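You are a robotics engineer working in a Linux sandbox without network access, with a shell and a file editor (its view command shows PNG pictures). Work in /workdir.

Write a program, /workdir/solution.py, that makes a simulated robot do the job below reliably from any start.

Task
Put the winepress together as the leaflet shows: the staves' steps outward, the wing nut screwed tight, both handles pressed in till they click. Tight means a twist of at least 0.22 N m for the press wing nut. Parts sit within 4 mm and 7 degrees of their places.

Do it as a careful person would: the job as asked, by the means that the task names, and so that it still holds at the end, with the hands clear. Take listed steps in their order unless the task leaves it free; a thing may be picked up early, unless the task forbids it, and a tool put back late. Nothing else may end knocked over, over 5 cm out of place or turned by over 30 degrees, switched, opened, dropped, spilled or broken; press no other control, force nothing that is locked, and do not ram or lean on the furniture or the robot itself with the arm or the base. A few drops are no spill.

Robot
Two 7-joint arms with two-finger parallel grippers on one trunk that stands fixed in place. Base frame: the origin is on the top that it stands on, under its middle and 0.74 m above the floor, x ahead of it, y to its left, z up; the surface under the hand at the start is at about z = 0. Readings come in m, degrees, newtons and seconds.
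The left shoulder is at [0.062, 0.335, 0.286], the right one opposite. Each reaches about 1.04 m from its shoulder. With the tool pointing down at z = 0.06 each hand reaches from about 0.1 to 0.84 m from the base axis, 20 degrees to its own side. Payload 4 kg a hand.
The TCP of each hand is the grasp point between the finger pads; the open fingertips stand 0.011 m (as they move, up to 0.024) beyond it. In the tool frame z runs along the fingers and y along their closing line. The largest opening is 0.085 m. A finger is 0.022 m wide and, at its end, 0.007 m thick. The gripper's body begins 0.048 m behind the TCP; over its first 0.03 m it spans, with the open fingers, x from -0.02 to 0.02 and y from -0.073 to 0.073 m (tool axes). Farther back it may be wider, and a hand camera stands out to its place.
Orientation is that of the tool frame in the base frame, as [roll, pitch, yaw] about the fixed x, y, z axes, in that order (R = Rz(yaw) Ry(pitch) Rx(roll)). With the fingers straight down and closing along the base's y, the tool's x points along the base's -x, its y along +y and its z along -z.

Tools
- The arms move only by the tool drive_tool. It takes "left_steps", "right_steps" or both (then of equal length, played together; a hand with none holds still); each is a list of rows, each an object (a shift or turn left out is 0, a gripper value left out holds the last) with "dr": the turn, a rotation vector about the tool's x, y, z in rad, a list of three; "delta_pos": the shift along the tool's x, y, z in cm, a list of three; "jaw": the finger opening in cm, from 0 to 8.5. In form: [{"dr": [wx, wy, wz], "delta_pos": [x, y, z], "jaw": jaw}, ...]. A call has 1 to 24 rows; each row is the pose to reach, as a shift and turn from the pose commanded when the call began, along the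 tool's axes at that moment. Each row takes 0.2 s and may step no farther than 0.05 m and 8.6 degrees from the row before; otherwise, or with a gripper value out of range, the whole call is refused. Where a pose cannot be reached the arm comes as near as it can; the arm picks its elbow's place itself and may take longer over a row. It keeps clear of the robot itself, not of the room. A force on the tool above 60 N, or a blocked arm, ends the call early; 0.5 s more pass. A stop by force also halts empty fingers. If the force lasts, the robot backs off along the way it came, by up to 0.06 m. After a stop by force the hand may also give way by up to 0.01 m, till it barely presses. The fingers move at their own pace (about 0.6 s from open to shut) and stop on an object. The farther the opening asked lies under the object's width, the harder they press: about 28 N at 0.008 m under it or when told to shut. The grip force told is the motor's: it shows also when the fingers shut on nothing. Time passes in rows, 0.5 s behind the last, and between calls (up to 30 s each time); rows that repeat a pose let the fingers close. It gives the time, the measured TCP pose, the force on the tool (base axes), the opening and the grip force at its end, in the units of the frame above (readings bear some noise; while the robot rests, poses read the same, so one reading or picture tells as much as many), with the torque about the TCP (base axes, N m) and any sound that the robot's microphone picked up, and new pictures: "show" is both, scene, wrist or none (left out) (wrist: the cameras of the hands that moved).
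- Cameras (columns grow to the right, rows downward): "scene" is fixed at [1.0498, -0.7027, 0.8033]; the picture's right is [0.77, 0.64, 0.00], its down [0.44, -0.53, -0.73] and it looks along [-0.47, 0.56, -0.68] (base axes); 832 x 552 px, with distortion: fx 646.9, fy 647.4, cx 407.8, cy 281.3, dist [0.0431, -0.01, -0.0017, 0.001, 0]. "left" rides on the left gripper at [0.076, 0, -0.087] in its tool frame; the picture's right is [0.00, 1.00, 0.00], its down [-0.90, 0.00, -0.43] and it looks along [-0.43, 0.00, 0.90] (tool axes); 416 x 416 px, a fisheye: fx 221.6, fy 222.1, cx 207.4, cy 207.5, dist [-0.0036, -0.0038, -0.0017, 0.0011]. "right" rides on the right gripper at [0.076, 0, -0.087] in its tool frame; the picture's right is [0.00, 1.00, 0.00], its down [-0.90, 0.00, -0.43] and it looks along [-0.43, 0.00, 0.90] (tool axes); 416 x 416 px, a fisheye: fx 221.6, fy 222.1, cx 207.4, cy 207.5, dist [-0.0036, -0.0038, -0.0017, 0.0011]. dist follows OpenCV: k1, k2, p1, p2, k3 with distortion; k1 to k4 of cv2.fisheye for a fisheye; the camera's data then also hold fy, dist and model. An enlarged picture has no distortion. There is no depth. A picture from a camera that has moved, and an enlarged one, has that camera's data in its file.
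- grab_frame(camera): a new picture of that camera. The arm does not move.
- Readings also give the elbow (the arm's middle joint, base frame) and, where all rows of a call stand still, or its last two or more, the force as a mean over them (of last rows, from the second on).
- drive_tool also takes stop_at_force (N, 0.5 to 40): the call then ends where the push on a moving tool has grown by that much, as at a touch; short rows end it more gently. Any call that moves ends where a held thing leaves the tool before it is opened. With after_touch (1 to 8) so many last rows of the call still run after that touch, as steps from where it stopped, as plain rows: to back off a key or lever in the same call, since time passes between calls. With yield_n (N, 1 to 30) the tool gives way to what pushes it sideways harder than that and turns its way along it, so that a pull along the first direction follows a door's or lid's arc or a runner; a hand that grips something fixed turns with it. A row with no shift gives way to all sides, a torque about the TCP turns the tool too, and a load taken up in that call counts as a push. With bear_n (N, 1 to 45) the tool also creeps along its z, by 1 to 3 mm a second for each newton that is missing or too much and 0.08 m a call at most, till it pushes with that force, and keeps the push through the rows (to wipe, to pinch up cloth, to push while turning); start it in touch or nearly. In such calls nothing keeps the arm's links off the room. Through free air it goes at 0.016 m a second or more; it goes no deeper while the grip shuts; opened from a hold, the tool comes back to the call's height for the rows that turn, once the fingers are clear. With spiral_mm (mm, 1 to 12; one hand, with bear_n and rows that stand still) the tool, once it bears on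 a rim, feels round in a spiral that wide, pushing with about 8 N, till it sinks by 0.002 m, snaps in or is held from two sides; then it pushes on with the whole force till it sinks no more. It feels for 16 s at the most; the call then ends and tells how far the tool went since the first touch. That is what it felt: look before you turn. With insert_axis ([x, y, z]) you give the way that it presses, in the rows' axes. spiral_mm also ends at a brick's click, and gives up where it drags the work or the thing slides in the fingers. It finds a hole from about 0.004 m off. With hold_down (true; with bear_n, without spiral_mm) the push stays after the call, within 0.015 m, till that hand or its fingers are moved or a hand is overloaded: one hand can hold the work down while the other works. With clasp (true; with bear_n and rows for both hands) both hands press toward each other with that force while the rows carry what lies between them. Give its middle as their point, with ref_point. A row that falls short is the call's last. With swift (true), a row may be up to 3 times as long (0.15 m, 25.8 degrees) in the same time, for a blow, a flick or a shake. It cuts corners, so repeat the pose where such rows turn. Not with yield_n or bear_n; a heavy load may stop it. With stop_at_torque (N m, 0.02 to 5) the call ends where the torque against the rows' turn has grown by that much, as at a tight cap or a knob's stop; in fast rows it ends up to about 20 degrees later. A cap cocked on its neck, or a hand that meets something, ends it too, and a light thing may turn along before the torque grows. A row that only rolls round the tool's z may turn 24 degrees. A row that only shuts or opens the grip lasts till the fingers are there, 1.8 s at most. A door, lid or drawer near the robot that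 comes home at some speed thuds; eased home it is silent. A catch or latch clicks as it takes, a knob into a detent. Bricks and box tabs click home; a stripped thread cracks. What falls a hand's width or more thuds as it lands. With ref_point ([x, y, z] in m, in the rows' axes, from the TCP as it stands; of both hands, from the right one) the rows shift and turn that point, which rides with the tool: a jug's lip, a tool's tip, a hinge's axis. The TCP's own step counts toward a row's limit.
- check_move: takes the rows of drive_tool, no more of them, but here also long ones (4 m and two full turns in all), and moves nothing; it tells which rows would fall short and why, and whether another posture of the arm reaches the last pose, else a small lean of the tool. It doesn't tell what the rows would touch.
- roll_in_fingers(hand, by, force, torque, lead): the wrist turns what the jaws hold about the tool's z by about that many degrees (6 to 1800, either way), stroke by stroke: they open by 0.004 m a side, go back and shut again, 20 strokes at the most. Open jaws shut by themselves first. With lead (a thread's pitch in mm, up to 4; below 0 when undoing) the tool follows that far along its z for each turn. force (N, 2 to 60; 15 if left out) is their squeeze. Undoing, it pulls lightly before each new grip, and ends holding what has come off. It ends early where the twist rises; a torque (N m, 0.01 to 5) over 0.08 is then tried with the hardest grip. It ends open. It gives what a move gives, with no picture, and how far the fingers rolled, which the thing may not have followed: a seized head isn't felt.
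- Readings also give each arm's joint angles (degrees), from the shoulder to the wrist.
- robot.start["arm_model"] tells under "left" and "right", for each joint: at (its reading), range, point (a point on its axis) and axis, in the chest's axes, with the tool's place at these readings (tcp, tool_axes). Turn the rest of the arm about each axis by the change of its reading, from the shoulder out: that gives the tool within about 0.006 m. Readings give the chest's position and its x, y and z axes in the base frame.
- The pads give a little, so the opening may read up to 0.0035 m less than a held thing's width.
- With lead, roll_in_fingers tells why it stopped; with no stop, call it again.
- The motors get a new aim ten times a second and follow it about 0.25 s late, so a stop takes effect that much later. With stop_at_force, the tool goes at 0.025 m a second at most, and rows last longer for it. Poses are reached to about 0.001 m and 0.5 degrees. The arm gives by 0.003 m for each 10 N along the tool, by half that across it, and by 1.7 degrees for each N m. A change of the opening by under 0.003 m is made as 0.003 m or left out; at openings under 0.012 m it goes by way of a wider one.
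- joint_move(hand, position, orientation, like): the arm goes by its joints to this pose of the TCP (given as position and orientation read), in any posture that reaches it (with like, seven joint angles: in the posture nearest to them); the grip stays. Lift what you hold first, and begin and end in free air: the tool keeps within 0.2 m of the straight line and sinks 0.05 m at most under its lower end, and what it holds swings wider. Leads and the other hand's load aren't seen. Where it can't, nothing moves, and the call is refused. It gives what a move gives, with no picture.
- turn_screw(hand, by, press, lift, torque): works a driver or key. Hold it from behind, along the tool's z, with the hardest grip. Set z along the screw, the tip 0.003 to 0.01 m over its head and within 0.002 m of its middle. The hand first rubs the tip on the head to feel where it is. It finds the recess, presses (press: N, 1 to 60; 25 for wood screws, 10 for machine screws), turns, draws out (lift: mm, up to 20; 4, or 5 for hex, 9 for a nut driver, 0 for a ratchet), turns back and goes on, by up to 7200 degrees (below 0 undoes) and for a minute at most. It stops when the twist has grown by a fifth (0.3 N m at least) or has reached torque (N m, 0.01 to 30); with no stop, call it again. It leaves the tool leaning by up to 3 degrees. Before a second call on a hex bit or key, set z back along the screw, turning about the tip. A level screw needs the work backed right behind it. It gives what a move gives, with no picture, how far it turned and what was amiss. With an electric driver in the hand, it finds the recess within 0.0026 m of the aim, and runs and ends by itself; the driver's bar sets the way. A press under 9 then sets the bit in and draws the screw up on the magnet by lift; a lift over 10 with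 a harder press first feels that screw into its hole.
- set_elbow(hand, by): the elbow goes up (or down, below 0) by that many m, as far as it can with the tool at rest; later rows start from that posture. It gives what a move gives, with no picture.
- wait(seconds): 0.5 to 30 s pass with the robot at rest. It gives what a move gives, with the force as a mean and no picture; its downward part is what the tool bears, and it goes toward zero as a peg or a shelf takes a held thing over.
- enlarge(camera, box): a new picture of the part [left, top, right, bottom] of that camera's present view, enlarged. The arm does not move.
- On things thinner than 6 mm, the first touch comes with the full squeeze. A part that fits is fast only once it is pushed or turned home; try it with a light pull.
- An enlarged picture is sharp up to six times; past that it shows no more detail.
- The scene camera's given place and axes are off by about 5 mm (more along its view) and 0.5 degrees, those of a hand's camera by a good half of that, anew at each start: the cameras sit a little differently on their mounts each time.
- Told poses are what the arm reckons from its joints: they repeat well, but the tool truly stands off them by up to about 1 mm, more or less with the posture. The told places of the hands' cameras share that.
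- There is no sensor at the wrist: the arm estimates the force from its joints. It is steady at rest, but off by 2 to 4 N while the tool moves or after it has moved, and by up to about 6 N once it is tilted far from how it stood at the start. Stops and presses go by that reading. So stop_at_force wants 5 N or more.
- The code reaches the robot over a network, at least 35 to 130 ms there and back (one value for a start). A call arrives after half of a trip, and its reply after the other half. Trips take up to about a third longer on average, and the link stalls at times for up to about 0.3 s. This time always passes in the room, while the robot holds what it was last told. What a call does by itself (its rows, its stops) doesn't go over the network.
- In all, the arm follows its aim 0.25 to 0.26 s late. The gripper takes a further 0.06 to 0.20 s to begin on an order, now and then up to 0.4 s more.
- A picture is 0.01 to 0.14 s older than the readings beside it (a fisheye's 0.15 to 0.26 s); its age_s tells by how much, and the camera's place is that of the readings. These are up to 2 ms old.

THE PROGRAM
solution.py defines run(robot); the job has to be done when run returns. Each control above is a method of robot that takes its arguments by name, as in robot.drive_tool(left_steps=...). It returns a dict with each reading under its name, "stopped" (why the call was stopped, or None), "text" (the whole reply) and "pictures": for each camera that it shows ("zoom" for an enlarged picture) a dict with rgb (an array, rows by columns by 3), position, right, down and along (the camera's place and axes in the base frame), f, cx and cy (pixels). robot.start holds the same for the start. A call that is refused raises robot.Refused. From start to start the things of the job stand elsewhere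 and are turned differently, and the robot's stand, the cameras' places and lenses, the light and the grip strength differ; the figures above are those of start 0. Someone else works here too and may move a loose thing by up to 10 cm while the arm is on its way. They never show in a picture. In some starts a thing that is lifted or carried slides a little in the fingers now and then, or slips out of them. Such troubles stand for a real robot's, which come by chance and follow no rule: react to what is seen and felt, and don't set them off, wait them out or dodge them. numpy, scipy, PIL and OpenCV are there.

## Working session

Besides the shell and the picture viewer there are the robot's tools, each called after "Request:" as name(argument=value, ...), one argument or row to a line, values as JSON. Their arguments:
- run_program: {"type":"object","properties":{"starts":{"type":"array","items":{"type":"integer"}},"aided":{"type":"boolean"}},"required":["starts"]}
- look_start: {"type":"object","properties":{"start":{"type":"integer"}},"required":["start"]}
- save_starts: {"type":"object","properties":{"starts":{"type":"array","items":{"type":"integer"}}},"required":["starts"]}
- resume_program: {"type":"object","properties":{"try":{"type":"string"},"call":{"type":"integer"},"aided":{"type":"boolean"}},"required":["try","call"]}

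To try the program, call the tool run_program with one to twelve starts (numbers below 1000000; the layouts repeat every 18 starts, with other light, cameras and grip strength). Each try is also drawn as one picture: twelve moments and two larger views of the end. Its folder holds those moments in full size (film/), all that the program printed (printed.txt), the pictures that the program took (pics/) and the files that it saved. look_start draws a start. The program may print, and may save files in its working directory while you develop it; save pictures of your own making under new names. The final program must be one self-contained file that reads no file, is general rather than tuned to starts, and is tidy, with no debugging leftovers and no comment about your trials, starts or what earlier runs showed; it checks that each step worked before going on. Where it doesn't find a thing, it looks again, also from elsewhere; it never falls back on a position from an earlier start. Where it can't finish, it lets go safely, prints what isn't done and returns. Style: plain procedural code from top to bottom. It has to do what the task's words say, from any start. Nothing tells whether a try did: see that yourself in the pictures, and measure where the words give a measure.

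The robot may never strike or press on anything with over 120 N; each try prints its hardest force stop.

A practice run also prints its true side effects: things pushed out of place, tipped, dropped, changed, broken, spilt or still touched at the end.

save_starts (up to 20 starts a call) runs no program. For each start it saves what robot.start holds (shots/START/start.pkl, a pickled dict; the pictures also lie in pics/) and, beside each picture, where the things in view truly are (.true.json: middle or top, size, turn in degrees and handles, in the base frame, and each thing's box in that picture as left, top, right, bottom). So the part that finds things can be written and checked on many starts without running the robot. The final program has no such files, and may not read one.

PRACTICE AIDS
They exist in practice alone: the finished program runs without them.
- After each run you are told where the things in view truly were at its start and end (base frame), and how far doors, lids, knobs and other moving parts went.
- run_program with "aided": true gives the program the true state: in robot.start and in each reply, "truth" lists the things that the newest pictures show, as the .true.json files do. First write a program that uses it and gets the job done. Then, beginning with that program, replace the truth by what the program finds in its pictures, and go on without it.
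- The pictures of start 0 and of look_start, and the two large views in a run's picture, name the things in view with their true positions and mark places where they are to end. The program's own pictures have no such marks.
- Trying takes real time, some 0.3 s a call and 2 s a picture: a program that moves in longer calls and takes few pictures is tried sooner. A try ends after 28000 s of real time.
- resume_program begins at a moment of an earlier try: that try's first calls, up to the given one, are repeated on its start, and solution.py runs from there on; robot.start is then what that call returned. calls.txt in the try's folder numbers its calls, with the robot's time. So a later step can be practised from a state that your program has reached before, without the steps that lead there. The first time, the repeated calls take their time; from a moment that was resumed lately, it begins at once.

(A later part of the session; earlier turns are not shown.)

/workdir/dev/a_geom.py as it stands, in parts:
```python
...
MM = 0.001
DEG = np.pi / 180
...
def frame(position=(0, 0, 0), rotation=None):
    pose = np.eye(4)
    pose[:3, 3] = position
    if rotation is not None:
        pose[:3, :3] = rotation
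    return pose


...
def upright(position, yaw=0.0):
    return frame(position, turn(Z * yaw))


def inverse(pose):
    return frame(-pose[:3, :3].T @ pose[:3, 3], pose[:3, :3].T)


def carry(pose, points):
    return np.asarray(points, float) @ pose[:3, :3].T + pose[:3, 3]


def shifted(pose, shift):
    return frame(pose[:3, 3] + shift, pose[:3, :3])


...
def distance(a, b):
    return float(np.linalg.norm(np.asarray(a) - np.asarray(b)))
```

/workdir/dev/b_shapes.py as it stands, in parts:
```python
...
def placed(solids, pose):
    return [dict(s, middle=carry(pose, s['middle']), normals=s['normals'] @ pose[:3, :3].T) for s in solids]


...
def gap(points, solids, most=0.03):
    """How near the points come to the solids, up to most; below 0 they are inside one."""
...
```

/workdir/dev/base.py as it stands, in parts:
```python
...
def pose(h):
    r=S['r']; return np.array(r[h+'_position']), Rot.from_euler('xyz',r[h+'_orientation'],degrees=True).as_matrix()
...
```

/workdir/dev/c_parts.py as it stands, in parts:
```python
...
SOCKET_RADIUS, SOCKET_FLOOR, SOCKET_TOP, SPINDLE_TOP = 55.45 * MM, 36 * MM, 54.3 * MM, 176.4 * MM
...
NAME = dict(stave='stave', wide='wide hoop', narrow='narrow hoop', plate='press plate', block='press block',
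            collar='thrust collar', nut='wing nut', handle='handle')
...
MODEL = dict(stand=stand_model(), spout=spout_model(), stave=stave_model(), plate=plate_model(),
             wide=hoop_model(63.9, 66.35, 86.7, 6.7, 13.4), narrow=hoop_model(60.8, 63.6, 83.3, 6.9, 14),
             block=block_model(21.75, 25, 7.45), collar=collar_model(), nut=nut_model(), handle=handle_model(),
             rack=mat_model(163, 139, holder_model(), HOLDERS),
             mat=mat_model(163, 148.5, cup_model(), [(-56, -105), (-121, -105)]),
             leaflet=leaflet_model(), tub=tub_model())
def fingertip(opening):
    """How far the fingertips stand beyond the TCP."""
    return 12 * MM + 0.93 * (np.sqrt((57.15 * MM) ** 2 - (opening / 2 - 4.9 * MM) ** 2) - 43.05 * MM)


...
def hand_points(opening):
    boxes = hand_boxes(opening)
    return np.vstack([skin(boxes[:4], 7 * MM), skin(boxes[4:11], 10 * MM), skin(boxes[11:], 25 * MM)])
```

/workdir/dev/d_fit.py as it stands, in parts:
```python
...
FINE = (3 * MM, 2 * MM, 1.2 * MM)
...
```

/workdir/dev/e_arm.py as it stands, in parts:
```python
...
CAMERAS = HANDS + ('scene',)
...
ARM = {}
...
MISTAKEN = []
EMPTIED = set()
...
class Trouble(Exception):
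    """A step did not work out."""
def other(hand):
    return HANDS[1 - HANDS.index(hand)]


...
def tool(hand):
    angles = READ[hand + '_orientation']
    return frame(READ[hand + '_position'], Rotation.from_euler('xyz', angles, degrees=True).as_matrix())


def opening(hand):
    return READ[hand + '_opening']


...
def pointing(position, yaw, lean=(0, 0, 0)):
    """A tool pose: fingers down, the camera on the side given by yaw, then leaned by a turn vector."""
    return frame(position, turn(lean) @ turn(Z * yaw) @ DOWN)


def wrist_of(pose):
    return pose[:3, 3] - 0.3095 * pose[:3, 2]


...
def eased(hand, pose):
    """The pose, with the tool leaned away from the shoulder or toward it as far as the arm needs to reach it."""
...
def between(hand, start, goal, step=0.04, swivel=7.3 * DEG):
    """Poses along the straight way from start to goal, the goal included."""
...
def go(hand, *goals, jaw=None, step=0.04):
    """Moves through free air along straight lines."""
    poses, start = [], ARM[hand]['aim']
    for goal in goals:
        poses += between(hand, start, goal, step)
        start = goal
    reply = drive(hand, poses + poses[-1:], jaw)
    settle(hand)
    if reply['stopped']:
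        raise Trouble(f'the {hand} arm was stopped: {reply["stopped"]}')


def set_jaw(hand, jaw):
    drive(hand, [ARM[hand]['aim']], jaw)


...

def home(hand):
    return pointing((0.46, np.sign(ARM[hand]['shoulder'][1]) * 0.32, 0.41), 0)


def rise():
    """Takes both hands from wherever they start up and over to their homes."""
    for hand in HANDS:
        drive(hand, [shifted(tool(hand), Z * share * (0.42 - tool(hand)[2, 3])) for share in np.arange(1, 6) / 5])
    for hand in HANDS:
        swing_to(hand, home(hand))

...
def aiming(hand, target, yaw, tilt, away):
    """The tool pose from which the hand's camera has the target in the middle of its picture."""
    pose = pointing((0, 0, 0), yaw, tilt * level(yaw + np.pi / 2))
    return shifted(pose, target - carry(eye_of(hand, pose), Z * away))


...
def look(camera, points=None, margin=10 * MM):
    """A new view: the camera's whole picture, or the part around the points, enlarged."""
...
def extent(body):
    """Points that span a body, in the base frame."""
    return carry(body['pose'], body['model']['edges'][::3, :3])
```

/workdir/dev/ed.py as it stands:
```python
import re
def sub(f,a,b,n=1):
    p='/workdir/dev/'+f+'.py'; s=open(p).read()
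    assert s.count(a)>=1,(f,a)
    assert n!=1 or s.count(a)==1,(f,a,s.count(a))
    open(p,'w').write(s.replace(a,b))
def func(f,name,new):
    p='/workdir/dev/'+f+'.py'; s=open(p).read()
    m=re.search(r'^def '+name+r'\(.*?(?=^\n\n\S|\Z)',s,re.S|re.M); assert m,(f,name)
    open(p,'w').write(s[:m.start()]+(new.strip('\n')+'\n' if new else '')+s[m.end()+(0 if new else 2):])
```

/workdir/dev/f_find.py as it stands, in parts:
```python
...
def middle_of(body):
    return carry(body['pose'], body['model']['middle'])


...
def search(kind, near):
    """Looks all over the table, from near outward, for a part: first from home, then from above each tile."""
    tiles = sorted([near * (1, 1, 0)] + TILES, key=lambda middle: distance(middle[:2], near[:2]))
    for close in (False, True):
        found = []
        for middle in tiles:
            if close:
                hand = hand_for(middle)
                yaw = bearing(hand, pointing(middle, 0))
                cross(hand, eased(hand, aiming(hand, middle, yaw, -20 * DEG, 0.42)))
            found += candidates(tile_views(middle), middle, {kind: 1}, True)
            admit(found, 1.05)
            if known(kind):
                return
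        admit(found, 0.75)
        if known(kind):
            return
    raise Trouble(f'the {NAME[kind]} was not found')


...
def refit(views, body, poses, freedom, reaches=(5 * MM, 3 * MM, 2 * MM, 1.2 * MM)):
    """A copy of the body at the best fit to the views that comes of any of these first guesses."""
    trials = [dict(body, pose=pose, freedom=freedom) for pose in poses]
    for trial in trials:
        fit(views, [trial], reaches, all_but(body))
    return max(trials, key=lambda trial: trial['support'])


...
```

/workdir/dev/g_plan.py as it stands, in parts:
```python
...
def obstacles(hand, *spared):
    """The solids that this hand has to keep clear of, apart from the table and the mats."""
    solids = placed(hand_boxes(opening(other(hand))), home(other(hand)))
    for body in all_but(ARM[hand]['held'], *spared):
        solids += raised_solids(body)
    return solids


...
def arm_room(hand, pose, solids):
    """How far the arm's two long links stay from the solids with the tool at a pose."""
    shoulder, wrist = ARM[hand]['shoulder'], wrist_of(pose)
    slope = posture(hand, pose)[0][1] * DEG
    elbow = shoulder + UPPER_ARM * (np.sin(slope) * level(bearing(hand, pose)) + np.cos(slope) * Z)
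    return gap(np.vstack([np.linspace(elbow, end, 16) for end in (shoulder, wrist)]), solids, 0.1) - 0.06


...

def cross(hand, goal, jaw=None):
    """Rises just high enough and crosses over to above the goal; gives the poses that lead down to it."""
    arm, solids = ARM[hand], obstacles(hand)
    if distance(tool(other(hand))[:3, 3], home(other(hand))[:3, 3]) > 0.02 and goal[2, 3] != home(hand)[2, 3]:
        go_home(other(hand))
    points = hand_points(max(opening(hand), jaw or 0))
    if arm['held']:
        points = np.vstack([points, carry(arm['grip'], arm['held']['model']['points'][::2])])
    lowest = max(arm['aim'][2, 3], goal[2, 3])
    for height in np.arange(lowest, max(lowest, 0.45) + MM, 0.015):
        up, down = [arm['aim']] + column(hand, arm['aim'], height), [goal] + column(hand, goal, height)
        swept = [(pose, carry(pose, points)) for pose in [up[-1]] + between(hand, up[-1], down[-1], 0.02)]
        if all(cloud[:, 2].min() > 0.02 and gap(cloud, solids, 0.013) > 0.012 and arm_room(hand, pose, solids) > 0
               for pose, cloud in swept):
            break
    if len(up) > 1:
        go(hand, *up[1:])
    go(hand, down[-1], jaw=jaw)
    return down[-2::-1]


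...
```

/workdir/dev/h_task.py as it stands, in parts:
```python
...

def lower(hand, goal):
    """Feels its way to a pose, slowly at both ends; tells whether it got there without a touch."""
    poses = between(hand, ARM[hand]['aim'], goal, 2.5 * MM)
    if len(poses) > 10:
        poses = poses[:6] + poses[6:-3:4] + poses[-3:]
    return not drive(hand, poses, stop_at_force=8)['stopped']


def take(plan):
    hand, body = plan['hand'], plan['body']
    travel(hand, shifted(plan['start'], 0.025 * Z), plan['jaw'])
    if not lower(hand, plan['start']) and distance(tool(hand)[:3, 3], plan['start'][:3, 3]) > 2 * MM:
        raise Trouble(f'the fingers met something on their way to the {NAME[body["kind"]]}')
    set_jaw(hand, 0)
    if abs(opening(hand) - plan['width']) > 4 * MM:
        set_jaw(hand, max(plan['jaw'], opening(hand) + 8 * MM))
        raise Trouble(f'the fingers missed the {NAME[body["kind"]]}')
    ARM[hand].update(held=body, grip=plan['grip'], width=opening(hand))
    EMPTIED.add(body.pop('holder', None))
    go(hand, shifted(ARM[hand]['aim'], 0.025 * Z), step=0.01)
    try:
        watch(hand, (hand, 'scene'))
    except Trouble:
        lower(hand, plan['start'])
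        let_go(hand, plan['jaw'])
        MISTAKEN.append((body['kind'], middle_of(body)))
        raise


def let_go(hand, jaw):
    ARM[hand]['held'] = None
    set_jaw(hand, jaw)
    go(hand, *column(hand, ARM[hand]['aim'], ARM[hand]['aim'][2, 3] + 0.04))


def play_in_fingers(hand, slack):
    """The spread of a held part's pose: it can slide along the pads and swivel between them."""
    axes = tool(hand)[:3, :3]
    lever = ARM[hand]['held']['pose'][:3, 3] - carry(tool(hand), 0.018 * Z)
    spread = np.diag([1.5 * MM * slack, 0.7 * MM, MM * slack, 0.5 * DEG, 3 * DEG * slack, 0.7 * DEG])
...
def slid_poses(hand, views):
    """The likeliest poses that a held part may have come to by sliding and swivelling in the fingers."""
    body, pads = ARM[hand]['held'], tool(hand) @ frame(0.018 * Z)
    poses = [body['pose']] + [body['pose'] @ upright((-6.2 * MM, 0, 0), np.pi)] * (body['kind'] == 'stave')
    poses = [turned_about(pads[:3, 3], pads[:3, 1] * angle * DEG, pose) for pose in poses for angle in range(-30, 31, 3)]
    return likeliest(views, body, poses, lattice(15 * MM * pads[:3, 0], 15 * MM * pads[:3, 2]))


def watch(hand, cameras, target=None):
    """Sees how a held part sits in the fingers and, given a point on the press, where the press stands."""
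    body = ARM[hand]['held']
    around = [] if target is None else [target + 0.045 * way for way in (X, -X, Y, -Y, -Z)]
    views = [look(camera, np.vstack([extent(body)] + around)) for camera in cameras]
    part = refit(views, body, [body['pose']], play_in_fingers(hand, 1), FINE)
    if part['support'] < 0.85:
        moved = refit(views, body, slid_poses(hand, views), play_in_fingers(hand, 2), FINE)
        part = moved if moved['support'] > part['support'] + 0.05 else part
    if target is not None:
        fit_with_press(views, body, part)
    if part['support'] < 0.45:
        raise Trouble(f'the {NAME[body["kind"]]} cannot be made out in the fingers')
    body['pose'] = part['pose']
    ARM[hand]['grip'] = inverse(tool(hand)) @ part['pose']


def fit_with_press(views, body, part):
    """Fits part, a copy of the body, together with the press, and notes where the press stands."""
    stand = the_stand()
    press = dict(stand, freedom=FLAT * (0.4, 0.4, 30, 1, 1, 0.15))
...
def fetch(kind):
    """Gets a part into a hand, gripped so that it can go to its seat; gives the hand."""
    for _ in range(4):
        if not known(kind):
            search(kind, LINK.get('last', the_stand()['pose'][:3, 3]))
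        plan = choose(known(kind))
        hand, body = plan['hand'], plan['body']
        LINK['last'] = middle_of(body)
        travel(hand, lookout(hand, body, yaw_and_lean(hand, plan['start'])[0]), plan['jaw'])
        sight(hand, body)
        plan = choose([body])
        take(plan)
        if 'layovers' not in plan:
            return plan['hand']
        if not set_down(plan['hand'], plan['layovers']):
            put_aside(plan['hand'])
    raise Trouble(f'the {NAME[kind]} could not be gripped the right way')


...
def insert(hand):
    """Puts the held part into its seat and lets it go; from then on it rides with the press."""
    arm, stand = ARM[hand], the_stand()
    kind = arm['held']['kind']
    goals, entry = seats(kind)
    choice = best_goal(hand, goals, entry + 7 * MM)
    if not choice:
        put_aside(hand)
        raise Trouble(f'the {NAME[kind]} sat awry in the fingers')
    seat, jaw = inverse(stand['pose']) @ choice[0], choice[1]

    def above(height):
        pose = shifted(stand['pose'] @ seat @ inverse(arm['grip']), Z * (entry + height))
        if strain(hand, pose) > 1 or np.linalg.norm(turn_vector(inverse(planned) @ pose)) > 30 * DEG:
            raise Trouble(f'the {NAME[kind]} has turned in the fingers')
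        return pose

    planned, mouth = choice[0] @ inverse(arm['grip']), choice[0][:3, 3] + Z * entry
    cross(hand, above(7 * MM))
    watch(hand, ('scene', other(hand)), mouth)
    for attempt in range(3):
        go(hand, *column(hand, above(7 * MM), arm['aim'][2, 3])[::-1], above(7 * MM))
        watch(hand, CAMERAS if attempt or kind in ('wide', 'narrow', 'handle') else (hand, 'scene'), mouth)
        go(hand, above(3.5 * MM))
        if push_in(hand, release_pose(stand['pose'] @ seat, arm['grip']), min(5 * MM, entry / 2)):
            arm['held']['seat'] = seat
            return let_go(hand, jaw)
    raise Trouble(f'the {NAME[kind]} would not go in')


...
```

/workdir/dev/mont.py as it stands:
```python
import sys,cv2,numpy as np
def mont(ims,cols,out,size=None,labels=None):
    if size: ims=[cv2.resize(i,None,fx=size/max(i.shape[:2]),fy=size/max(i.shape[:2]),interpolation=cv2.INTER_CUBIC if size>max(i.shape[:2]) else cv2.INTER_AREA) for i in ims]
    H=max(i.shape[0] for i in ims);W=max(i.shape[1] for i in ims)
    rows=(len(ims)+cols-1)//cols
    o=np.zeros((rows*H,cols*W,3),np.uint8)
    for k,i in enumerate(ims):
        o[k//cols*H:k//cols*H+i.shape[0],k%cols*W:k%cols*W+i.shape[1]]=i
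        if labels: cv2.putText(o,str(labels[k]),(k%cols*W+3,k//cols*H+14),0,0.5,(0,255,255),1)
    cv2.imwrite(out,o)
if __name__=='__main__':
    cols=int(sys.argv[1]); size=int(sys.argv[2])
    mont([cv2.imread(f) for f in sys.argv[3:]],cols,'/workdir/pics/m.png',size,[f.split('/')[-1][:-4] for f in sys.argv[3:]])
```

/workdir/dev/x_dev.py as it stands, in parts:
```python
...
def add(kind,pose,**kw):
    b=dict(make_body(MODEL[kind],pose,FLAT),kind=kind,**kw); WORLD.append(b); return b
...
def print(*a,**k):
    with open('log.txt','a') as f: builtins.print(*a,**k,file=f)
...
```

Request:
run_program(
  starts=[3,5,7,10],
  aided=true,
)

```text
start 3: the program ran to its end; ended at 1167 s after 804 calls; force stops 0; side effects: none; picture: runs/025_start3/film.png
truly, at the start (base frame, m): winepress stand middle [0.442, 0.008, 0.088], turned 87.0 degrees; oak stave middle [0.635, -0.417, 0.058], turned 0.0 degrees; oak stave middle [0.635, -0.361, 0.058], turned 0.0 degrees; oak stave middle [0.635, -0.305, 0.058], turned 0.0 degrees; oak stave middle [0.635, -0.249, 0.058], turned 0.0 degrees; oak stave middle [0.635, -0.193, 0.058], turned 0.0 degrees; oak stave middle [0.565, -0.417, 0.058], turned 0.0 degrees; oak stave middle [0.565, -0.361, 0.058], turned 0.0 degrees; oak stave middle [0.565, -0.305, 0.058], turned 0.0 degrees; oak stave middle [0.565, -0.249, 0.058], turned 0.0 degrees; oak stave middle [0.565, -0.193, 0.058], turned 0.0 degrees; press plate middle [0.433, -0.407, 0.031], turned 33.0 degrees; press block middle [0.508, -0.295, 0.021], turned -16.0 degrees; press block middle [0.465, -0.207, 0.021], turned 90.0 degrees; thrust collar middle [0.313, -0.268, 0.005], turned 170.0 degrees; wide hoop middle [0.597, 0.227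, 0.015], turned 91.0 degrees
truly, at the end (base frame, m): winepress stand middle [0.442, 0.008, 0.088], turned 87.0 degrees; oak stave middle [0.398, -0.035, 0.086], turned -129.0 degrees; oak stave middle [0.38, -0.006, 0.086], turned -165.0 degrees; oak stave middle [0.431, -0.047, 0.086], turned -94.0 degrees; oak stave middle [0.464, -0.037, 0.086], turned -57.0 degrees; oak stave middle [0.485, -0.011, 0.086], turned -21.0 degrees; oak stave middle [0.468, 0.052, 0.086], turned 50.0 degrees; oak stave middle [0.381, 0.028, 0.086], turned 160.0 degrees; oak stave middle [0.403, 0.055, 0.086], turned 122.0 degrees; oak stave middle [0.436, 0.064, 0.086], turned 88.0 degrees; oak stave middle [0.487, 0.023, 0.086], turned 17.0 degrees; press plate middle [0.434, 0.008, 0.077], turned 92.0 degrees; press block middle [0.434, 0.008, 0.136], turned -2.0 degrees; press block middle [0.434, 0.008, 0.111], turned 89.0 degrees; thrust collar middle [0.433, 0.008, 0.153], turned -163.0 degrees; wide hoop middle [0.434, 0.008, 0.083], turned 88.0 degrees

start 5: the program ran to its end; ended at 1040 s after 706 calls; force stops 0; side effects: none; picture: runs/025_start5/film.png
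truly, at the start (base frame, m): winepress stand middle [0.596, -0.021, 0.088], turned 118.0 degrees; oak stave middle [0.631, -0.42, 0.058], turned 0.0 degrees; oak stave middle [0.631, -0.364, 0.058], turned 0.0 degrees; oak stave middle [0.631, -0.308, 0.058], turned 0.0 degrees; oak stave middle [0.631, -0.252, 0.058], turned 0.0 degrees; oak stave middle [0.631, -0.196, 0.058], turned 0.0 degrees; oak stave middle [0.561, -0.42, 0.058], turned 0.0 degrees; oak stave middle [0.561, -0.364, 0.058], turned 0.0 degrees; oak stave middle [0.561, -0.308, 0.058], turned 0.0 degrees; oak stave middle [0.561, -0.252, 0.058], turned 0.0 degrees; oak stave middle [0.561, -0.196, 0.058], turned 0.0 degrees; press plate middle [0.412, -0.409, 0.031], turned 157.0 degrees; press block middle [0.438, -0.284, 0.021], turned -167.0 degrees; press block middle [0.403, -0.181, 0.021], turned 27.0 degrees; thrust collar middle [0.372, -0.292, 0.013], turned -129.0 degrees; wide hoop middle [0.599, 0.228, 0.015], turned 92.0 degrees
truly, at the end (base frame, m): winepress stand middle [0.596, -0.021, 0.088], turned 118.0 degrees; oak stave middle [0.549, -0.065, 0.086], turned -134.0 degrees; oak stave middle [0.533, -0.035, 0.086], turned -171.0 degrees; oak stave middle [0.538, -0.001, 0.086], turned 155.0 degrees; oak stave middle [0.596, 0.03, 0.086], turned 83.0 degrees; oak stave middle [0.643, -0.016, 0.086], turned 10.0 degrees; oak stave middle [0.627, 0.015, 0.086], turned 47.0 degrees; oak stave middle [0.58, -0.08, 0.086], turned -97.0 degrees; oak stave middle [0.614, -0.074, 0.086], turned -61.0 degrees; oak stave middle [0.562, 0.024, 0.086], turned 118.0 degrees; oak stave middle [0.638, -0.049, 0.086], turned -26.0 degrees; press plate middle [0.587, -0.025, 0.077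], turned -179.0 degrees; press block middle [0.588, -0.025, 0.136], turned -152.0 degrees; press block middle [0.588, -0.025, 0.111], turned 28.0 degrees; thrust collar middle [0.589, -0.025, 0.153], turned -165.0 degrees; wide hoop middle [0.589, -0.025, 0.083], turned 118.0 degrees

start 7: the program ran to its end; ended at 814 s after 468 calls; force stops 0; side effects: fp stave3 on the floor; picture: runs/025_start7/film.png
truly, at the start (base frame, m): winepress stand middle [0.434, -0.01, 0.088], turned 81.0 degrees; oak stave middle [0.585, -0.417, 0.058], turned 0.0 degrees; oak stave middle [0.585, -0.361, 0.058], turned 0.0 degrees; oak stave middle [0.585, -0.305, 0.058], turned 0.0 degrees; oak stave middle [0.585, -0.249, 0.058], turned 0.0 degrees; oak stave middle [0.585, -0.193, 0.058], turned 0.0 degrees; oak stave middle [0.515, -0.417, 0.058], turned 0.0 degrees; oak stave middle [0.515, -0.361, 0.058], turned 0.0 degrees; oak stave middle [0.515, -0.305, 0.058], turned 0.0 degrees; oak stave middle [0.515, -0.249, 0.058], turned 0.0 degrees; oak stave middle [0.515, -0.193, 0.058], turned 0.0 degrees; press plate middle [0.36, -0.381, 0.031], turned -29.0 degrees; press block middle [0.415, -0.285, 0.021], turned 90.0 degrees; press block middle [0.406, -0.18, 0.021], turned -21.0 degrees; thrust collar middle [0.313, -0.223, 0.013], turned -116.0 degrees; wide hoop middle [0.545, 0.22, 0.015], turned 90.0 degrees
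truly, at the end (base frame, m): winepress stand middle [0.434, -0.01, 0.088], turned 81.0 degrees; oak stave middle [0.371, -0.017, 0.086], turned -171.0 degrees; oak stave middle [0.416, -0.063, 0.086], turned -100.0 degrees; oak stave middle [0.45, -0.058, 0.086], turned -64.0 degrees; oak stave middle [0.916, 0.08, -0.731], turned 121.0 degrees; oak stave middle [0.435, 0.046, 0.086], turned 81.0 degrees; oak stave middle [0.465, 0.03, 0.086], turned 46.0 degrees; oak stave middle [0.376, 0.017, 0.086], turned 154.0 degrees; oak stave middle [0.401, 0.041, 0.086], turned 117.0 degrees; oak stave middle [0.475, -0.034, 0.086], turned -27.0 degrees; oak stave middle [0.48, 0.0, 0.086], turned 10.0 degrees; press plate middle [0.359, -0.381, 0.031], turned -29.0 degrees; press block middle [0.414, -0.285, 0.021], turned 90.0 degrees; press block middle [0.404, -0.18, 0.021], turned -21.0 degrees; thrust collar middle [0.312, -0.223, 0.013], turned -116.0 degrees; wide hoop middle [0.545, 0.22, 0.015], turned 90.0 degrees

start 10: the program ran to its end; ended at 1139 s after 801 calls; force stops 0; side effects: none; picture: runs/025_start10/film.png
truly, at the start (base frame, m): winepress stand middle [0.58, -0.033, 0.088], turned -179.0 degrees; oak stave middle [0.635, -0.417, 0.058], turned 0.0 degrees; oak stave middle [0.635, -0.361, 0.058], turned 0.0 degrees; oak stave middle [0.635, -0.305, 0.058], turned 0.0 degrees; oak stave middle [0.635, -0.249, 0.058], turned 0.0 degrees; oak stave middle [0.635, -0.193, 0.058], turned 0.0 degrees; oak stave middle [0.565, -0.417, 0.058], turned 0.0 degrees; oak stave middle [0.565, -0.361, 0.058], turned 0.0 degrees; oak stave middle [0.565, -0.305, 0.058], turned 0.0 degrees; oak stave middle [0.565,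 -0.249, 0.058], turned 0.0 degrees; oak stave middle [0.565, -0.193, 0.058], turned 0.0 degrees; press plate middle [0.407, -0.378, 0.031], turned 23.0 degrees; press block middle [0.465, -0.285, 0.021], turned 90.0 degrees; press block middle [0.422, -0.157, 0.019], turned 158.0 degrees; thrust collar middle [0.374, -0.277, 0.013], turned -88.0 degrees; wide hoop middle [0.6, 0.232, 0.015], turned -94.0 degrees
truly, at the end (base frame, m): winepress stand middle [0.58, -0.033, 0.088], turned -180.0 degrees; oak stave middle [0.525, -0.042, 0.086], turned -180.0 degrees; oak stave middle [0.564, -0.095, 0.086], turned -107.0 degrees; oak stave middle [0.535, -0.01, 0.086], turned 144.0 degrees; oak stave middle [0.597, 0.011, 0.086], turned 73.0 degrees; oak stave middle [0.636, -0.041, 0.086], turned 0.0 degrees; oak stave middle [0.625, -0.009, 0.086], turned 36.0 degrees; oak stave middle [0.563, 0.011, 0.086], turned 109.0 degrees; oak stave middle [0.598, -0.094, 0.086], turned -72.0 degrees; oak stave middle [0.535, -0.075, 0.086], turned -144.0 degrees; oak stave middle [0.625, -0.074, 0.086], turned -35.0 degrees; press plate middle [0.58, -0.042, 0.077], turned 50.0 degrees; press block middle [0.58, -0.041, 0.111], turned 180.0 degrees; press block middle [0.58, -0.041, 0.136], turned 90.0 degrees; thrust collar middle [0.581, -0.041, 0.153], turned -106.0 degrees; wide hoop middle [0.58, -0.041, 0.083], turned 0.0 degrees
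```

```bash
cd /workdir; dev/sm 025; awk '/^== /{b=""} {b=b"\n"$0} /Trying/{print b; exit}' runs/025_start7/log.txt | cut -c1-280;  python3 dev/mont.py 2 830 runs/025_start{3,5,7,10}/final.jpg
```

```text
#### 025_start10 1 spirals; sight min 0.88; tighten True 0.6
== 4 stave [190s #141 445r]
Trying again: the stave slipped out of the fingers.
== 9 stave [400s #297 1028r]
  take [409s #300 1056r] right [ 483.35 -239.08   36.79] cost 21.2 crowd 11.5 lean 30,30 w 14 jaw 20 RELAY
  take [454s #322 1201r] left [612.02 282.28  37.23] cost 4.5 crowd 0.1 lean 37,52 w 11 jaw 23 RELAY
== 14 block [640s #465 1806r]
Trying again: the press block slipped out of the fingers.
== 18 handle [1097s #761 3351r]
END [1139s #798 3475r] 19 stand [581.17 -41.18   0.  ] [  -0.     -0.   -179.62]
#### 025_start3 0 spirals; sight min 0.86; tighten True 0.63
== 12 plate [426s #333 1100r]
Trying again: the fingers missed the press plate.
== 17 handle [914s #653 2980r]
  take [948s #656 3092r] left [386.04 215.3   36.88] cost 3.7 crowd 0.3 lean 1,5 w 22 jaw 34 RELAY
Trying again: the left arm was stopped: stopped in row 11 (left hand): the arm was blocked (hand on the other arm); the commanded pose is now the meas
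== 18 handle [1072s #744 3402r]
  take [1095s #749 3475r] left [436.23 201.46  34.82] cost 4.6 crowd 0.4 lean 2,2 w 18 jaw 30 RELAY
END [1166s #801 3670r] 19 stand [432.95   7.01   0.  ] [ 0.    0.   87.44]
#### 025_start5 0 spirals; sight min 0.82; tighten True 0.59
== 16 nut [572s #428 1607r]
Trying again: the wing nut is not where it was seen.
== 18 handle [990s #667 3114r]
END [1039s #703 3249r] 19 stand [589.07 -24.16   0.  ] [  0.     0.   118.18]
#### 025_start7 0 spirals; sight min 0.79; 
== 5 stave [221s #163 515r]
Trying again: the stave slipped out of the fingers.
== 9 stave [400s #294 1009r]
Trying again: no grip was found for the stave.
Trying again: the stave is not where it was seen.
  take [529s #348 1438r] right [ 582.3 -241.1   34.1] cost 10.7 crowd 3.1 lean 48,45 w 24 jaw 36 RELAY
Trying again: the fingers missed the stave.
Trying again: no grip was found for the stave.
Trying again: no grip was found for the stave.
Trying again: no grip was found for the stave.
Trying again: no grip was found for the stave.
Trying again: no grip was found for the stave.
Stopped: the stave could not be fitted. Not done: stave, wide hoop, narrow hoop, press plate, press block, press block, thrust collar, wing nut, handl
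END [549s #465 2307r] 9 stand [425.48  -7.64  -0.  ] [ 0.   -0.   80.71]

== 5 stave [221s #163 515r]
  sight [226s #167 523r] [-1.34 -0.44 -0.  ] [-0.   -0.    0.76] z 8.0 tilt 0 0.97
  take [226s #167 523r] right [ 581.75 -248.31  113.11] cost 1.1 crowd 0.0 lean 0,0 w 11 jaw 23 
  watch [234s #174 540r] [ 0.91 -1.62 14.6 ] [1.85 0.48 0.28] st [0. 0.] 0.0 stave=0.96/311
      [236s #175 548r] go r [ 581.9 -247.7  271.4] F [-0.2  0.8 -3.4] Tz 0.07 o 0.0 heard: thud stopped in row 5 (right hand): the held thing left the tool; 
      [237s #176 549r] set_jaw r [ 581.9 -247.7  271.2] F [-0.4  0.9 -2.8] Tz 0.04 o 0.0168 heard: thud, thud
Trying again: the stave slipped out of the fingers.
```

View /workdir/pics/m.png

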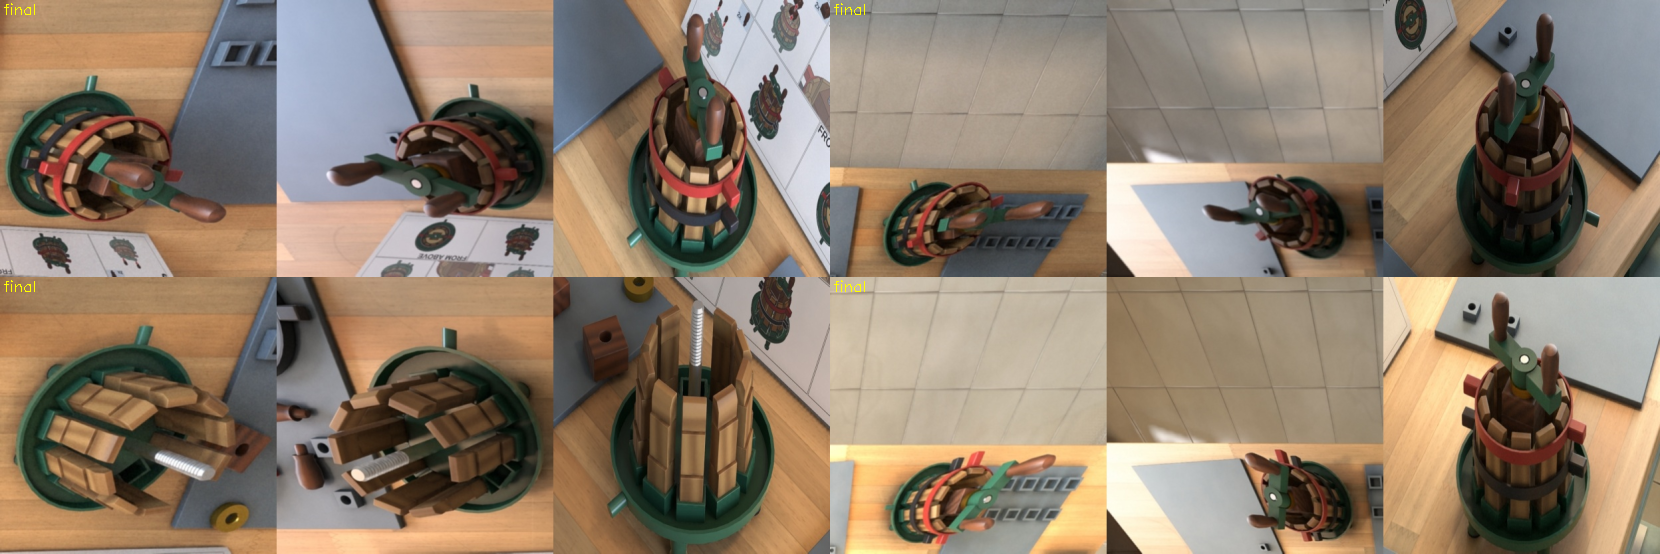

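```bash
cd /workdir/runs; awk '/^== /{b=""} {b=b"\n"$0} /Trying/{print b; b=""}' 025_start10/log.txt | cut -c1-250; echo; grep -h "^world" 025_start10/log.txt | cut -c1-30,150-900 | tail -4;  echo; python3 - <<'EOF'
import re,glob,numpy as np
for f in sorted(glob.glob('/workdir/runs/02[45]_*/log.txt')):
    part=''
    for l in open(f):
        if l.startswith('=='): part=l.split('[')[0]
        if l.startswith('  watch'):
            a=re.findall(r'\[([^\]]*)\]',l); d=np.array(a[1].split(),float); r=np.array(a[2].split(),float)
            if abs(d).max()>3.5 or abs(r[1])>4: print(f[14:26],part,l[7:130].strip())
EOF
```

```text
== 4 stave [190s #141 445r]
  sight [197s #144 457r] [-0.61  1.12  0.02] [0.67 0.62 2.55] z 8.0 tilt 1 0.96
  take [197s #144 457r] right [ 563.09 -248.56  113.16] cost 1.1 crowd 0.0 lean 1,0 w 11 jaw 23 
  watch [204s #151 473r] [ 0.89 -0.45 -1.39] [-0.34  0.32 -0.44] st [0. 0.] 0.0 stave=0.99/307
      [207s #153 480r] go r [ 563.1 -201.4  300.9] F [-0.4 -0.9  0.4] Tz -0.08 o 0.0 heard: thud stopped in row 3 (right hand): the held thing left the tool; 
Trying again: the stave slipped out of the fingers.

== 14 block [640s #465 1806r]
  sight [645s #469 1816r] [ 0.63  0.02 -0.9 ] [ 1.07 -1.42  0.33] z 6.6 tilt 13 0.97
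  take [645s #469 1816r] right [ 422.2  -151.73   40.43] cost 0.3 crowd 0.0 lean 13,0 w 44 jaw 56 
  watch [653s #476 1837r] [ 0.58  0.53 -0.2 ] [ 0.2  -1.6  -0.39] st [0. 0.] 0.0 block=0.92/217
      [654s #477 1843r] go r [ 421.9 -151.5  233. ] F [ 0.8  0.2 -0.7] Tz -0.14 o 0.0 heard: thud stopped in row 6 (right hand): the held thing left the tool; 
Trying again: the press block slipped out of the fingers.

world [213s #159 490r] stand(52,0|0.71) block(466,-285,9;1,2|1.34) collar(375,-277,10;0,1|1.32) nut(646,420,9;37,1|1.28) plate(408,-378,9;3,0|1.24) handle(400,186,9;5,1|1.15) narrow(379,322,7;159,1|1.13) handle(465,189,9;11,0|1.10) block(422,-160,8;67,14|1.06) wide(601,233,8;86,0|1.01) {'stave': 1}
world [213s #178 602r] stand(52,0|0.71) collar(375,-277,10;0,1|1.33) block(466,-285,9;0,1|1.30) plate(408,-378,9;5,0|1.27) nut(646,420,9;37,1|1.27) handle(400,186,9;5,1|1.14) narrow(379,322,7;159,1|1.14) handle(465,189,9;8,0|1.12) stave(534,-222,21;-68,90|1.12) block(422,-160,7;67,14|1.08) wide(601,233,8;86,0|0.98) {}
world [661s #483 1857r] stand(-2,0|0.71) collar(375,-277,10;0,1|1.33) nut(646,420,9;37,1|1.27) handle(400,186,9;5,1|1.14) handle(465,189,9;8,0|1.12) {'block': 1}
world [661s #502 1952r] stand(-2,0|0.71) collar(375,-277,9;0,1|1.33) nut(646,420,9;37,0|1.26) handle(400,186,9;4,0|1.19) handle(465,189,9;-13,0|1.14) block(331,-119,22;94,90|1.11) {}

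024_start0/l == 18 handle  [896s #615 2695r] [ 2.18  0.2  -1.7 ] [-0.01  6.78  0.02] st [-0.14 -0.54] -0.2 handle=0.93/58 stand=0.89/1881
024_start4/l == 6 stave  [265s #190 680r] [ 3.77  1.9  -2.1 ] [ 0.24  0.9  -0.5 ] st [0.04 0.01] 0.1 stave=0.96/259 stand=0.89/2301
025_start10/ == 13 block  [632s #459 1775r] [-1.72  0.23  4.25] [-0.66 -1.99 -0.52] st [ 0.03 -0.55] 0.1 block=0.99/228 stand=0.90/1395
025_start7/l == 0 stave  [100s #57 225r] [-0.64  0.73  6.53] [-0.71 -0.2   0.39] st [0. 0.] 0.0 stave=0.90/287
025_start7/l == 4 stave  [205s #150 475r] [0.42 1.61 4.13] [-1.36  0.48  0.36] st [0. 0.] 0.0 stave=0.92/284
025_start7/l == 5 stave  [234s #174 540r] [ 0.91 -1.62 14.6 ] [1.85 0.48 0.28] st [0. 0.] 0.0 stave=0.96/311
```

```bash
cd /workdir/runs; awk '/^== /{b=""} {b=b"\n"$0} /Trying/{print b; b=""}' 025_start3/log.txt | cut -c1-250;  awk '/^== /{b=""} {b=b"\n"$0} /Trying/{print b; b=""}' 025_start5/log.txt | cut -c1-250; grep -h "^world" 025_start3/log.txt 025_start5/log.txt | grep -o "plate([^)]*)\|nut([^)]*)" | tr '\n' ' '; sed -n '/^== 9 /,/^== 10/p' 025_start10/log.txt | cut -c1-220
```

```text
== 12 plate [426s #333 1100r]
  sight [436s #338 1125r] [-0.23 -0.02 -1.01] [-0.14 -0.03  0.  ] z 8.0 tilt 0 0.92
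  take [436s #338 1126r] right [ 432.79 -407.94   68.28] cost 0.2 crowd 0.0 lean 0,0 w 30 jaw 42 
Trying again: the fingers missed the press plate.

== 17 handle [914s #653 2980r]
  sight [948s #656 3076r] [ 0.62  0.3  -0.19] [ 0.64  2.55 -0.44] z 15.6 tilt 82 0.98
  take [948s #656 3092r] left [386.04 215.3   36.88] cost 3.7 crowd 0.3 lean 1,5 w 22 jaw 34 RELAY
  watch [972s #663 3135r] [ 0.23  0.97 -0.81] [ 0.02  3.61 -0.45] st [0. 0.] 0.0 handle=0.96/65
  watch [979s #668 3155r] [ 0.69 -0.47  0.01] [-0.01  0.03  0.15] st [0. 0.] 0.0 handle=0.94/97
      [988s #673 3172r] go l [ 406.8 -202.6  333.6] F [ 0.8  2.8 -3.8] Tz 0.03 o 0.0343 stops so far: 1 stopped in row 11 (left hand): the arm was blocked (hand on the other arm); 
Trying again: the left arm was stopped: stopped in row 11 (left hand): the arm was blocked (hand on the other arm); the commanded pose is now the measured one.

== 16 nut [572s #428 1607r]
Trying again: the wing nut is not where it was seen.
plate(433,-408,9;-0,0|1.23) nut(645,419,8;106,0|1.20) nut(645,419,8;106,0|1.20) plate(433,-408,8;-0,0|1.23) plate(417,-335,9;-2,0|1.25) nut(645,419,8;106,1|1.21) plate(413,-409,9;-1,0|1.28) nut(557,385,9;130,1|1.13) nut(610,365,9;131,0|1.22) == 9 stave [400s #297 1028r]
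  sight [409s #300 1051r] [ 0.2   0.05 -0.78] [-1.23 -0.66 -0.31] z 20.0 tilt 90 0.98
  take [409s #300 1056r] right [ 483.35 -239.08   36.79] cost 21.2 crowd 11.5 lean 30,30 w 14 jaw 20 RELAY
  watch [421s #307 1090r] [-0.96  0.35 -1.17] [0.89 0.78 0.04] st [0. 0.] 0.0 stave=0.92/225
  watch [431s #313 1128r] [-2.35 -1.14  1.54] [-1.11 -0.16  0.03] st [0. 0.] 0.0 stave=0.93/152
  sight [454s #322 1197r] [-1.11 -0.34 -0.67] [ 1.69  2.62 -0.13] z 20.3 tilt 89 0.95
  take [454s #322 1201r] left [612.02 282.28  37.23] cost 4.5 crowd 0.1 lean 37,52 w 11 jaw 23 RELAY
  watch [466s #329 1237r] [ 0.52  3.07 -0.94] [ 0.43 -0.89 -1.43] st [0. 0.] 0.0 stave=0.97/205
  watch [477s #335 1278r] [-2.35  0.72  0.86] [-1.25 -0.5  -0.37] st [0. 0.] 0.0 stave=0.96/256
  sight [495s #345 1329r] [ 1.17 -2.08 -0.32] [ 0.04 -0.32  0.59] z 8.0 tilt 0 0.99
  take [495s #345 1329r] right [ 397.58 -219.25  113.11] cost 1.1 crowd 0.0 lean 0,0 w 11 jaw 23 
  watch [502s #352 1352r] [-0.07 -1.45 -0.8 ] [ 0.93 -0.05  1.01] st [0. 0.] 0.0 stave=0.96/280
  watch [508s #356 1374r] [-0.26  0.13  0.37] [-0.18 -0.61 -0.26] st [-0.65  0.12] 0.1 stave=0.94/263 stand=0.89/2721
  watch [510s #359 1383r] [-0.52  0.    1.69] [-0.46  0.65 -0.49] st [ 0.08 -0.12] -0.0 stave=0.96/231 stand=0.94/1340
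  push [514s #361 1395r] True [0.04 0.1  0.44] F [0.6 0.4 4.9] o 0.0108 q [ 38  41  18  80 -13  62 -71]
  seat [516s #365 1406r] True [0.3  0.8  1.18] [0.1  0.11 0.91] st [0.26 0.04] stave=0.98/254 stand=0.94/1292
== 10 wide [516s #365 1406r]
```

```bash
cd /workdir; cat > /tmp/t.py <<'EOF'
exec(open('/workdir/dev/lib.py').read())
st=MODEL['stand']; nb=[s for a in (36,-36,72,-72,108,-108,144,-144,180) for s in placed(MODEL['stave']['solids'],upright((0,0,0),a*DEG)@frame((SOCKET_RADIUS,0,SOCKET_FLOOR)))]
for tip in (80,70,66,62,58,54,50):
    w,x=(10.75,-3.1) if tip>=78 else (13.7,-1.65)
    T=pointing((SOCKET_RADIUS+x*MM,0,SOCKET_FLOOR+tip*MM+fingertip(w*MM)),np.pi/2)
    print(tip,round(T[2,3]*1000),[[round(gap(carry(T,hand_points((w+s)*MM)),S)*1000,1) for S in (st['solids'],nb)] for s in (0,6,12)])
EOF
python3 /tmp/t.py
```

```text
80 141 [[np.float64(2.2), np.float64(7.2)], [np.float64(0.3), np.float64(7.0)], [np.float64(-1.2), np.float64(8.0)]]
70 131 [[np.float64(-1.1), np.float64(7.1)], [np.float64(-1.8), np.float64(7.0)], [np.float64(-1.5), np.float64(8.0)]]
66 127 [[np.float64(-1.3), np.float64(4.8)], [np.float64(-1.8), np.float64(4.8)], [np.float64(-1.5), np.float64(6.2)]]
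62 123 [[np.float64(-1.3), np.float64(1.0)], [np.float64(-1.8), np.float64(1.6)], [np.float64(-1.5), np.float64(4.2)]]
58 119 [[np.float64(-1.3), np.float64(0.7)], [np.float64(-1.8), np.float64(1.5)], [np.float64(-1.5), np.float64(4.2)]]
54 115 [[np.float64(-1.3), np.float64(0.7)], [np.float64(-1.8), np.float64(1.5)], [np.float64(-1.5), np.float64(3.4)]]
50 111 [[np.float64(-1.3), np.float64(0.7)], [np.float64(-1.8), np.float64(0.9)], [np.float64(-1.5), np.float64(3.1)]]
```

```bash
cd /workdir; cat > /tmp/e.py <<'EOF'
exec(open('/workdir/dev/ed.py').read())
func('e_arm','home','''
def home(hand):
    return pointing((0.46, np.sign(ARM[hand]['shoulder'][1]) * 0.32, 0.41), 0)


def aside(hand):
    """Where a hand waits while the other one works on its side of the table."""
    side = np.sign(ARM[hand]['shoulder'][1])
    return pointing((0.33, side * 0.6, 0.41), side * 45 * DEG)
''')
sub('g_plan',"home(other(hand)))\n    for body","aside(other(hand)))\n    for body")
func('g_plan','column','''
def raised(hand, pose, height):
    return eased(hand, shifted(pose, Z * (height - pose[2, 3])))


def column(hand, pose, height):
    """Poses straight above or below a pose, as far as a height."""
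    count = int(np.ceil(abs(height - pose[2, 3]) / 0.04))
    return [raised(hand, pose, z) for z in np.linspace(pose[2, 3], height, count + 1)[1:]]


def make_room(hand, goal):
    """Sends the other hand home or, if this hand is or will be near there, farther aside."""
    rival = other(hand)
    places = [place for pose in (ARM[hand]['aim'], goal) for place in (pose[:3, 3], wrist_of(pose))]
    near = min(np.sign(ARM[hand]['shoulder'][1]) * place[1] for place in places) < -0.13
    berth = aside(rival) if near else home(rival)
    if distance(tool(rival)[:3, 3], berth[:3, 3]) > 0.02:
        descend(rival, berth, cross(rival, berth))


def is_clear(hand, pose, points, solids):
    cloud = carry(pose, points)
    return cloud[:, 2].min() > 0.02 and gap(cloud, solids, 0.013) > 0.012 and arm_room(hand, pose, solids) > 0
''')
func('g_plan','cross','''
def cross(hand, goal, jaw=None):
    """Crosses over to the goal's place, high enough to clear everything; a held part is kept low while it can be."""
    arm, solids = ARM[hand], obstacles(hand)
    points, height, foresight = hand_points(max(opening(hand), jaw or 0)), arm['aim'][2, 3], 0.1
    if arm['held']:
        points = np.vstack([points, carry(arm['grip'], arm['held']['model']['points'][::2])])
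    else:
        height, foresight = max(height, goal[2, 3]), np.inf
    way = [arm['aim']] + between(hand, arm['aim'], goal, 0.02)
    while len(way) > 1:
        free = sum(distance(pose[:2, 3], way[0][:2, 3]) < foresight for pose in way)
        while height < 0.45 and not all(is_clear(hand, raised(hand, p, height), points, solids) for p in way[:free]):
            height += 0.015
        while free < len(way) and is_clear(hand, raised(hand, way[free], height), points, solids):
            free += 1
        go(hand, *column(hand, arm['aim'], height))
        go(hand, raised(hand, way[free - 1], height), jaw=jaw)
        way = way[free - 1:]
''')
func('g_plan','travel','''
def plumb(hand, goal):
    """Goes straight up or down to a pose."""
    go(hand, *column(hand, goal, ARM[hand]['aim'][2, 3])[-2::-1], goal)


def travel(hand, goal, jaw=None):
    make_room(hand, goal)
    cross(hand, goal, jaw)
    plumb(hand, goal)
''')
sub('g_plan',"        descend(rival, berth, cross(rival, berth))\n","        cross(rival, berth)\n        plumb(rival, berth)\n")
sub('e_arm','''    poses, start = [], ARM[hand]['aim']
    for goal in goals:
        poses += between(hand, start, goal, step)
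        start = goal
''','''    poses, start = [], ARM[hand]['aim']
    if jaw is None and all(np.allclose(goal, start, atol=0.2 * MM) for goal in goals):
        return
    for goal in goals:
        poses += between(hand, start, goal, step)
        start = goal
''')
sub('f_find',"cross(hand, eased(hand, aiming(hand, middle, yaw, -20 * DEG, 0.42)))","travel(hand, eased(hand, aiming(hand, middle, yaw, -20 * DEG, 0.42)))")
sub('h_task',"    cross(hand, above(7 * MM))\n","    make_room(hand, above(7 * MM))\n    cross(hand, above(7 * MM))\n")
sub('h_task',"go(hand, *column(hand, above(7 * MM), arm['aim'][2, 3])[::-1], above(7 * MM))","plumb(hand, above(7 * MM))")
func('h_task','take','''
def take(plan):
    """Grips a part and lifts it; tells whether it sits well, and has put it back if it does not."""
    hand, body = plan['hand'], plan['body']
    arm, lay, name = ARM[hand], body['pose'], NAME[body['kind']]
    travel(hand, shifted(plan['start'], 0.025 * Z), plan['jaw'])
    if not lower(hand, plan['start']) and distance(tool(hand)[:3, 3], plan['start'][:3, 3]) > 2 * MM:
        raise Trouble(f'the fingers met something on their way to the {name}')
    set_jaw(hand, 0)
    if abs(opening(hand) - plan['width']) > 4 * MM:
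        set_jaw(hand, max(plan['jaw'], opening(hand) + 8 * MM))
        raise Trouble(f'the fingers missed the {name}')
    arm.update(held=body, grip=plan['grip'], width=opening(hand))
    EMPTIED.add(body.pop('holder', None))
    go(hand, shifted(arm['aim'], LIFT * Z), step=0.01)
    lifted = middle_of(body)
    if not watch(hand, (hand, 'scene')):
        MISTAKEN.append((body['kind'], lifted - LIFT * Z))
        lower(hand, plan['start'])
        let_go(hand, plan['jaw'])
        raise Trouble(f'the fingers hold something other than the {name}')
    sunk = lifted[2] - middle_of(body)[2]
    if sunk > 5 * MM:
        lower(hand, shifted(plan['start'], (sunk - MM) * Z))
        if tool(hand)[2, 3] - plan['start'][2, 3] - sunk < 3 * MM:
            let_go(hand, plan['jaw'])
            body['pose'] = lay
            return False
        go(hand, shifted(plan['start'], (LIFT + sunk) * Z), step=0.01)
    return True
''')
sub('h_task','''def lower(hand, goal):''','''LIFT = 32 * MM


def lower(hand, goal):''')
func('h_task','watch','''
def watch(hand, cameras, target=None):
    """Sees how a held part sits in the fingers and, given a point on the press, where the press stands.

    Tells whether the part could be made out.
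    """
    body = ARM[hand]['held']
    around = [] if target is None else [target + 0.045 * way for way in (X, -X, Y, -Y, -Z)]
    views = [look(camera, np.vstack([extent(body)] + around), 15 * MM) for camera in cameras]
    part = refit(views, body, [body['pose']], play_in_fingers(hand, 1), FINE)
    if part['support'] < 0.85:
        moved = refit(views, body, slid_poses(hand, views), play_in_fingers(hand, 2), FINE)
        part = moved if moved['support'] > part['support'] + 0.05 else part
    if target is not None:
        fit_with_press(views, body, part)
    if part['support'] > 0.55:
        body['pose'] = part['pose']
        ARM[hand]['grip'] = inverse(tool(hand)) @ part['pose']
    return part['support'] > 0.55
''')
sub('h_task','''        watch(hand, CAMERAS if attempt or kind in ('wide', 'narrow', 'handle') else (hand, 'scene'), mouth)
''','''        if not watch(hand, CAMERAS if attempt or kind in ('wide', 'narrow', 'handle') else (hand, 'scene'), mouth):
            raise Trouble(f'the {NAME[kind]} cannot be made out in the fingers')
''')
sub('h_task','''        take(plan)
        if 'layovers' not in plan:
''','''        if not take(plan):
            continue
        if 'layovers' not in plan:
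''')
sub('h_task',"    for _ in range(4):\n        if not known","    for _ in range(6):\n        if not known")
EOF
python3 /tmp/e.py; dev/mk; sed -n '/^def make_room/,$p' dev/g_plan.py
```

```text
2038 lines
def make_room(hand, goal):
    """Sends the other hand home or, if this hand is or will be near there, farther aside."""
    rival = other(hand)
    places = [place for pose in (ARM[hand]['aim'], goal) for place in (pose[:3, 3], wrist_of(pose))]
    near = min(np.sign(ARM[hand]['shoulder'][1]) * place[1] for place in places) < -0.13
    berth = aside(rival) if near else home(rival)
    if distance(tool(rival)[:3, 3], berth[:3, 3]) > 0.02:
        cross(rival, berth)
        plumb(rival, berth)


def is_clear(hand, pose, points, solids):
    cloud = carry(pose, points)
    return cloud[:, 2].min() > 0.02 and gap(cloud, solids, 0.013) > 0.012 and arm_room(hand, pose, solids) > 0


def cross(hand, goal, jaw=None):
    """Crosses over to the goal's place, high enough to clear everything; a held part is kept low while it can be."""
    arm, solids = ARM[hand], obstacles(hand)
    points, height, foresight = hand_points(max(opening(hand), jaw or 0)), arm['aim'][2, 3], 0.1
    if arm['held']:
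        points = np.vstack([points, carry(arm['grip'], arm['held']['model']['points'][::2])])
    else:
        height, foresight = max(height, goal[2, 3]), np.inf
    way = [arm['aim']] + between(hand, arm['aim'], goal, 0.02)
    while len(way) > 1:
        free = sum(distance(pose[:2, 3], way[0][:2, 3]) < foresight for pose in way)
        while height < 0.45 and not all(is_clear(hand, raised(hand, p, height), points, solids) for p in way[:free]):
            height += 0.015
        while free < len(way) and is_clear(hand, raised(hand, way[free], height), points, solids):
            free += 1
        go(hand, *column(hand, arm['aim'], height))
        go(hand, raised(hand, way[free - 1], height), jaw=jaw)
        way = way[free - 1:]


def plumb(hand, goal):
    """Goes straight up or down to a pose."""
    go(hand, *column(hand, goal, ARM[hand]['aim'][2, 3])[-2::-1], goal)


def travel(hand, goal, jaw=None):
    make_room(hand, goal)
    cross(hand, goal, jaw)
    plumb(hand, goal)


def go_home(hand):
    if distance(tool(hand)[:3, 3], home(hand)[:3, 3]) > 0.005:
        travel(hand, home(hand))
```

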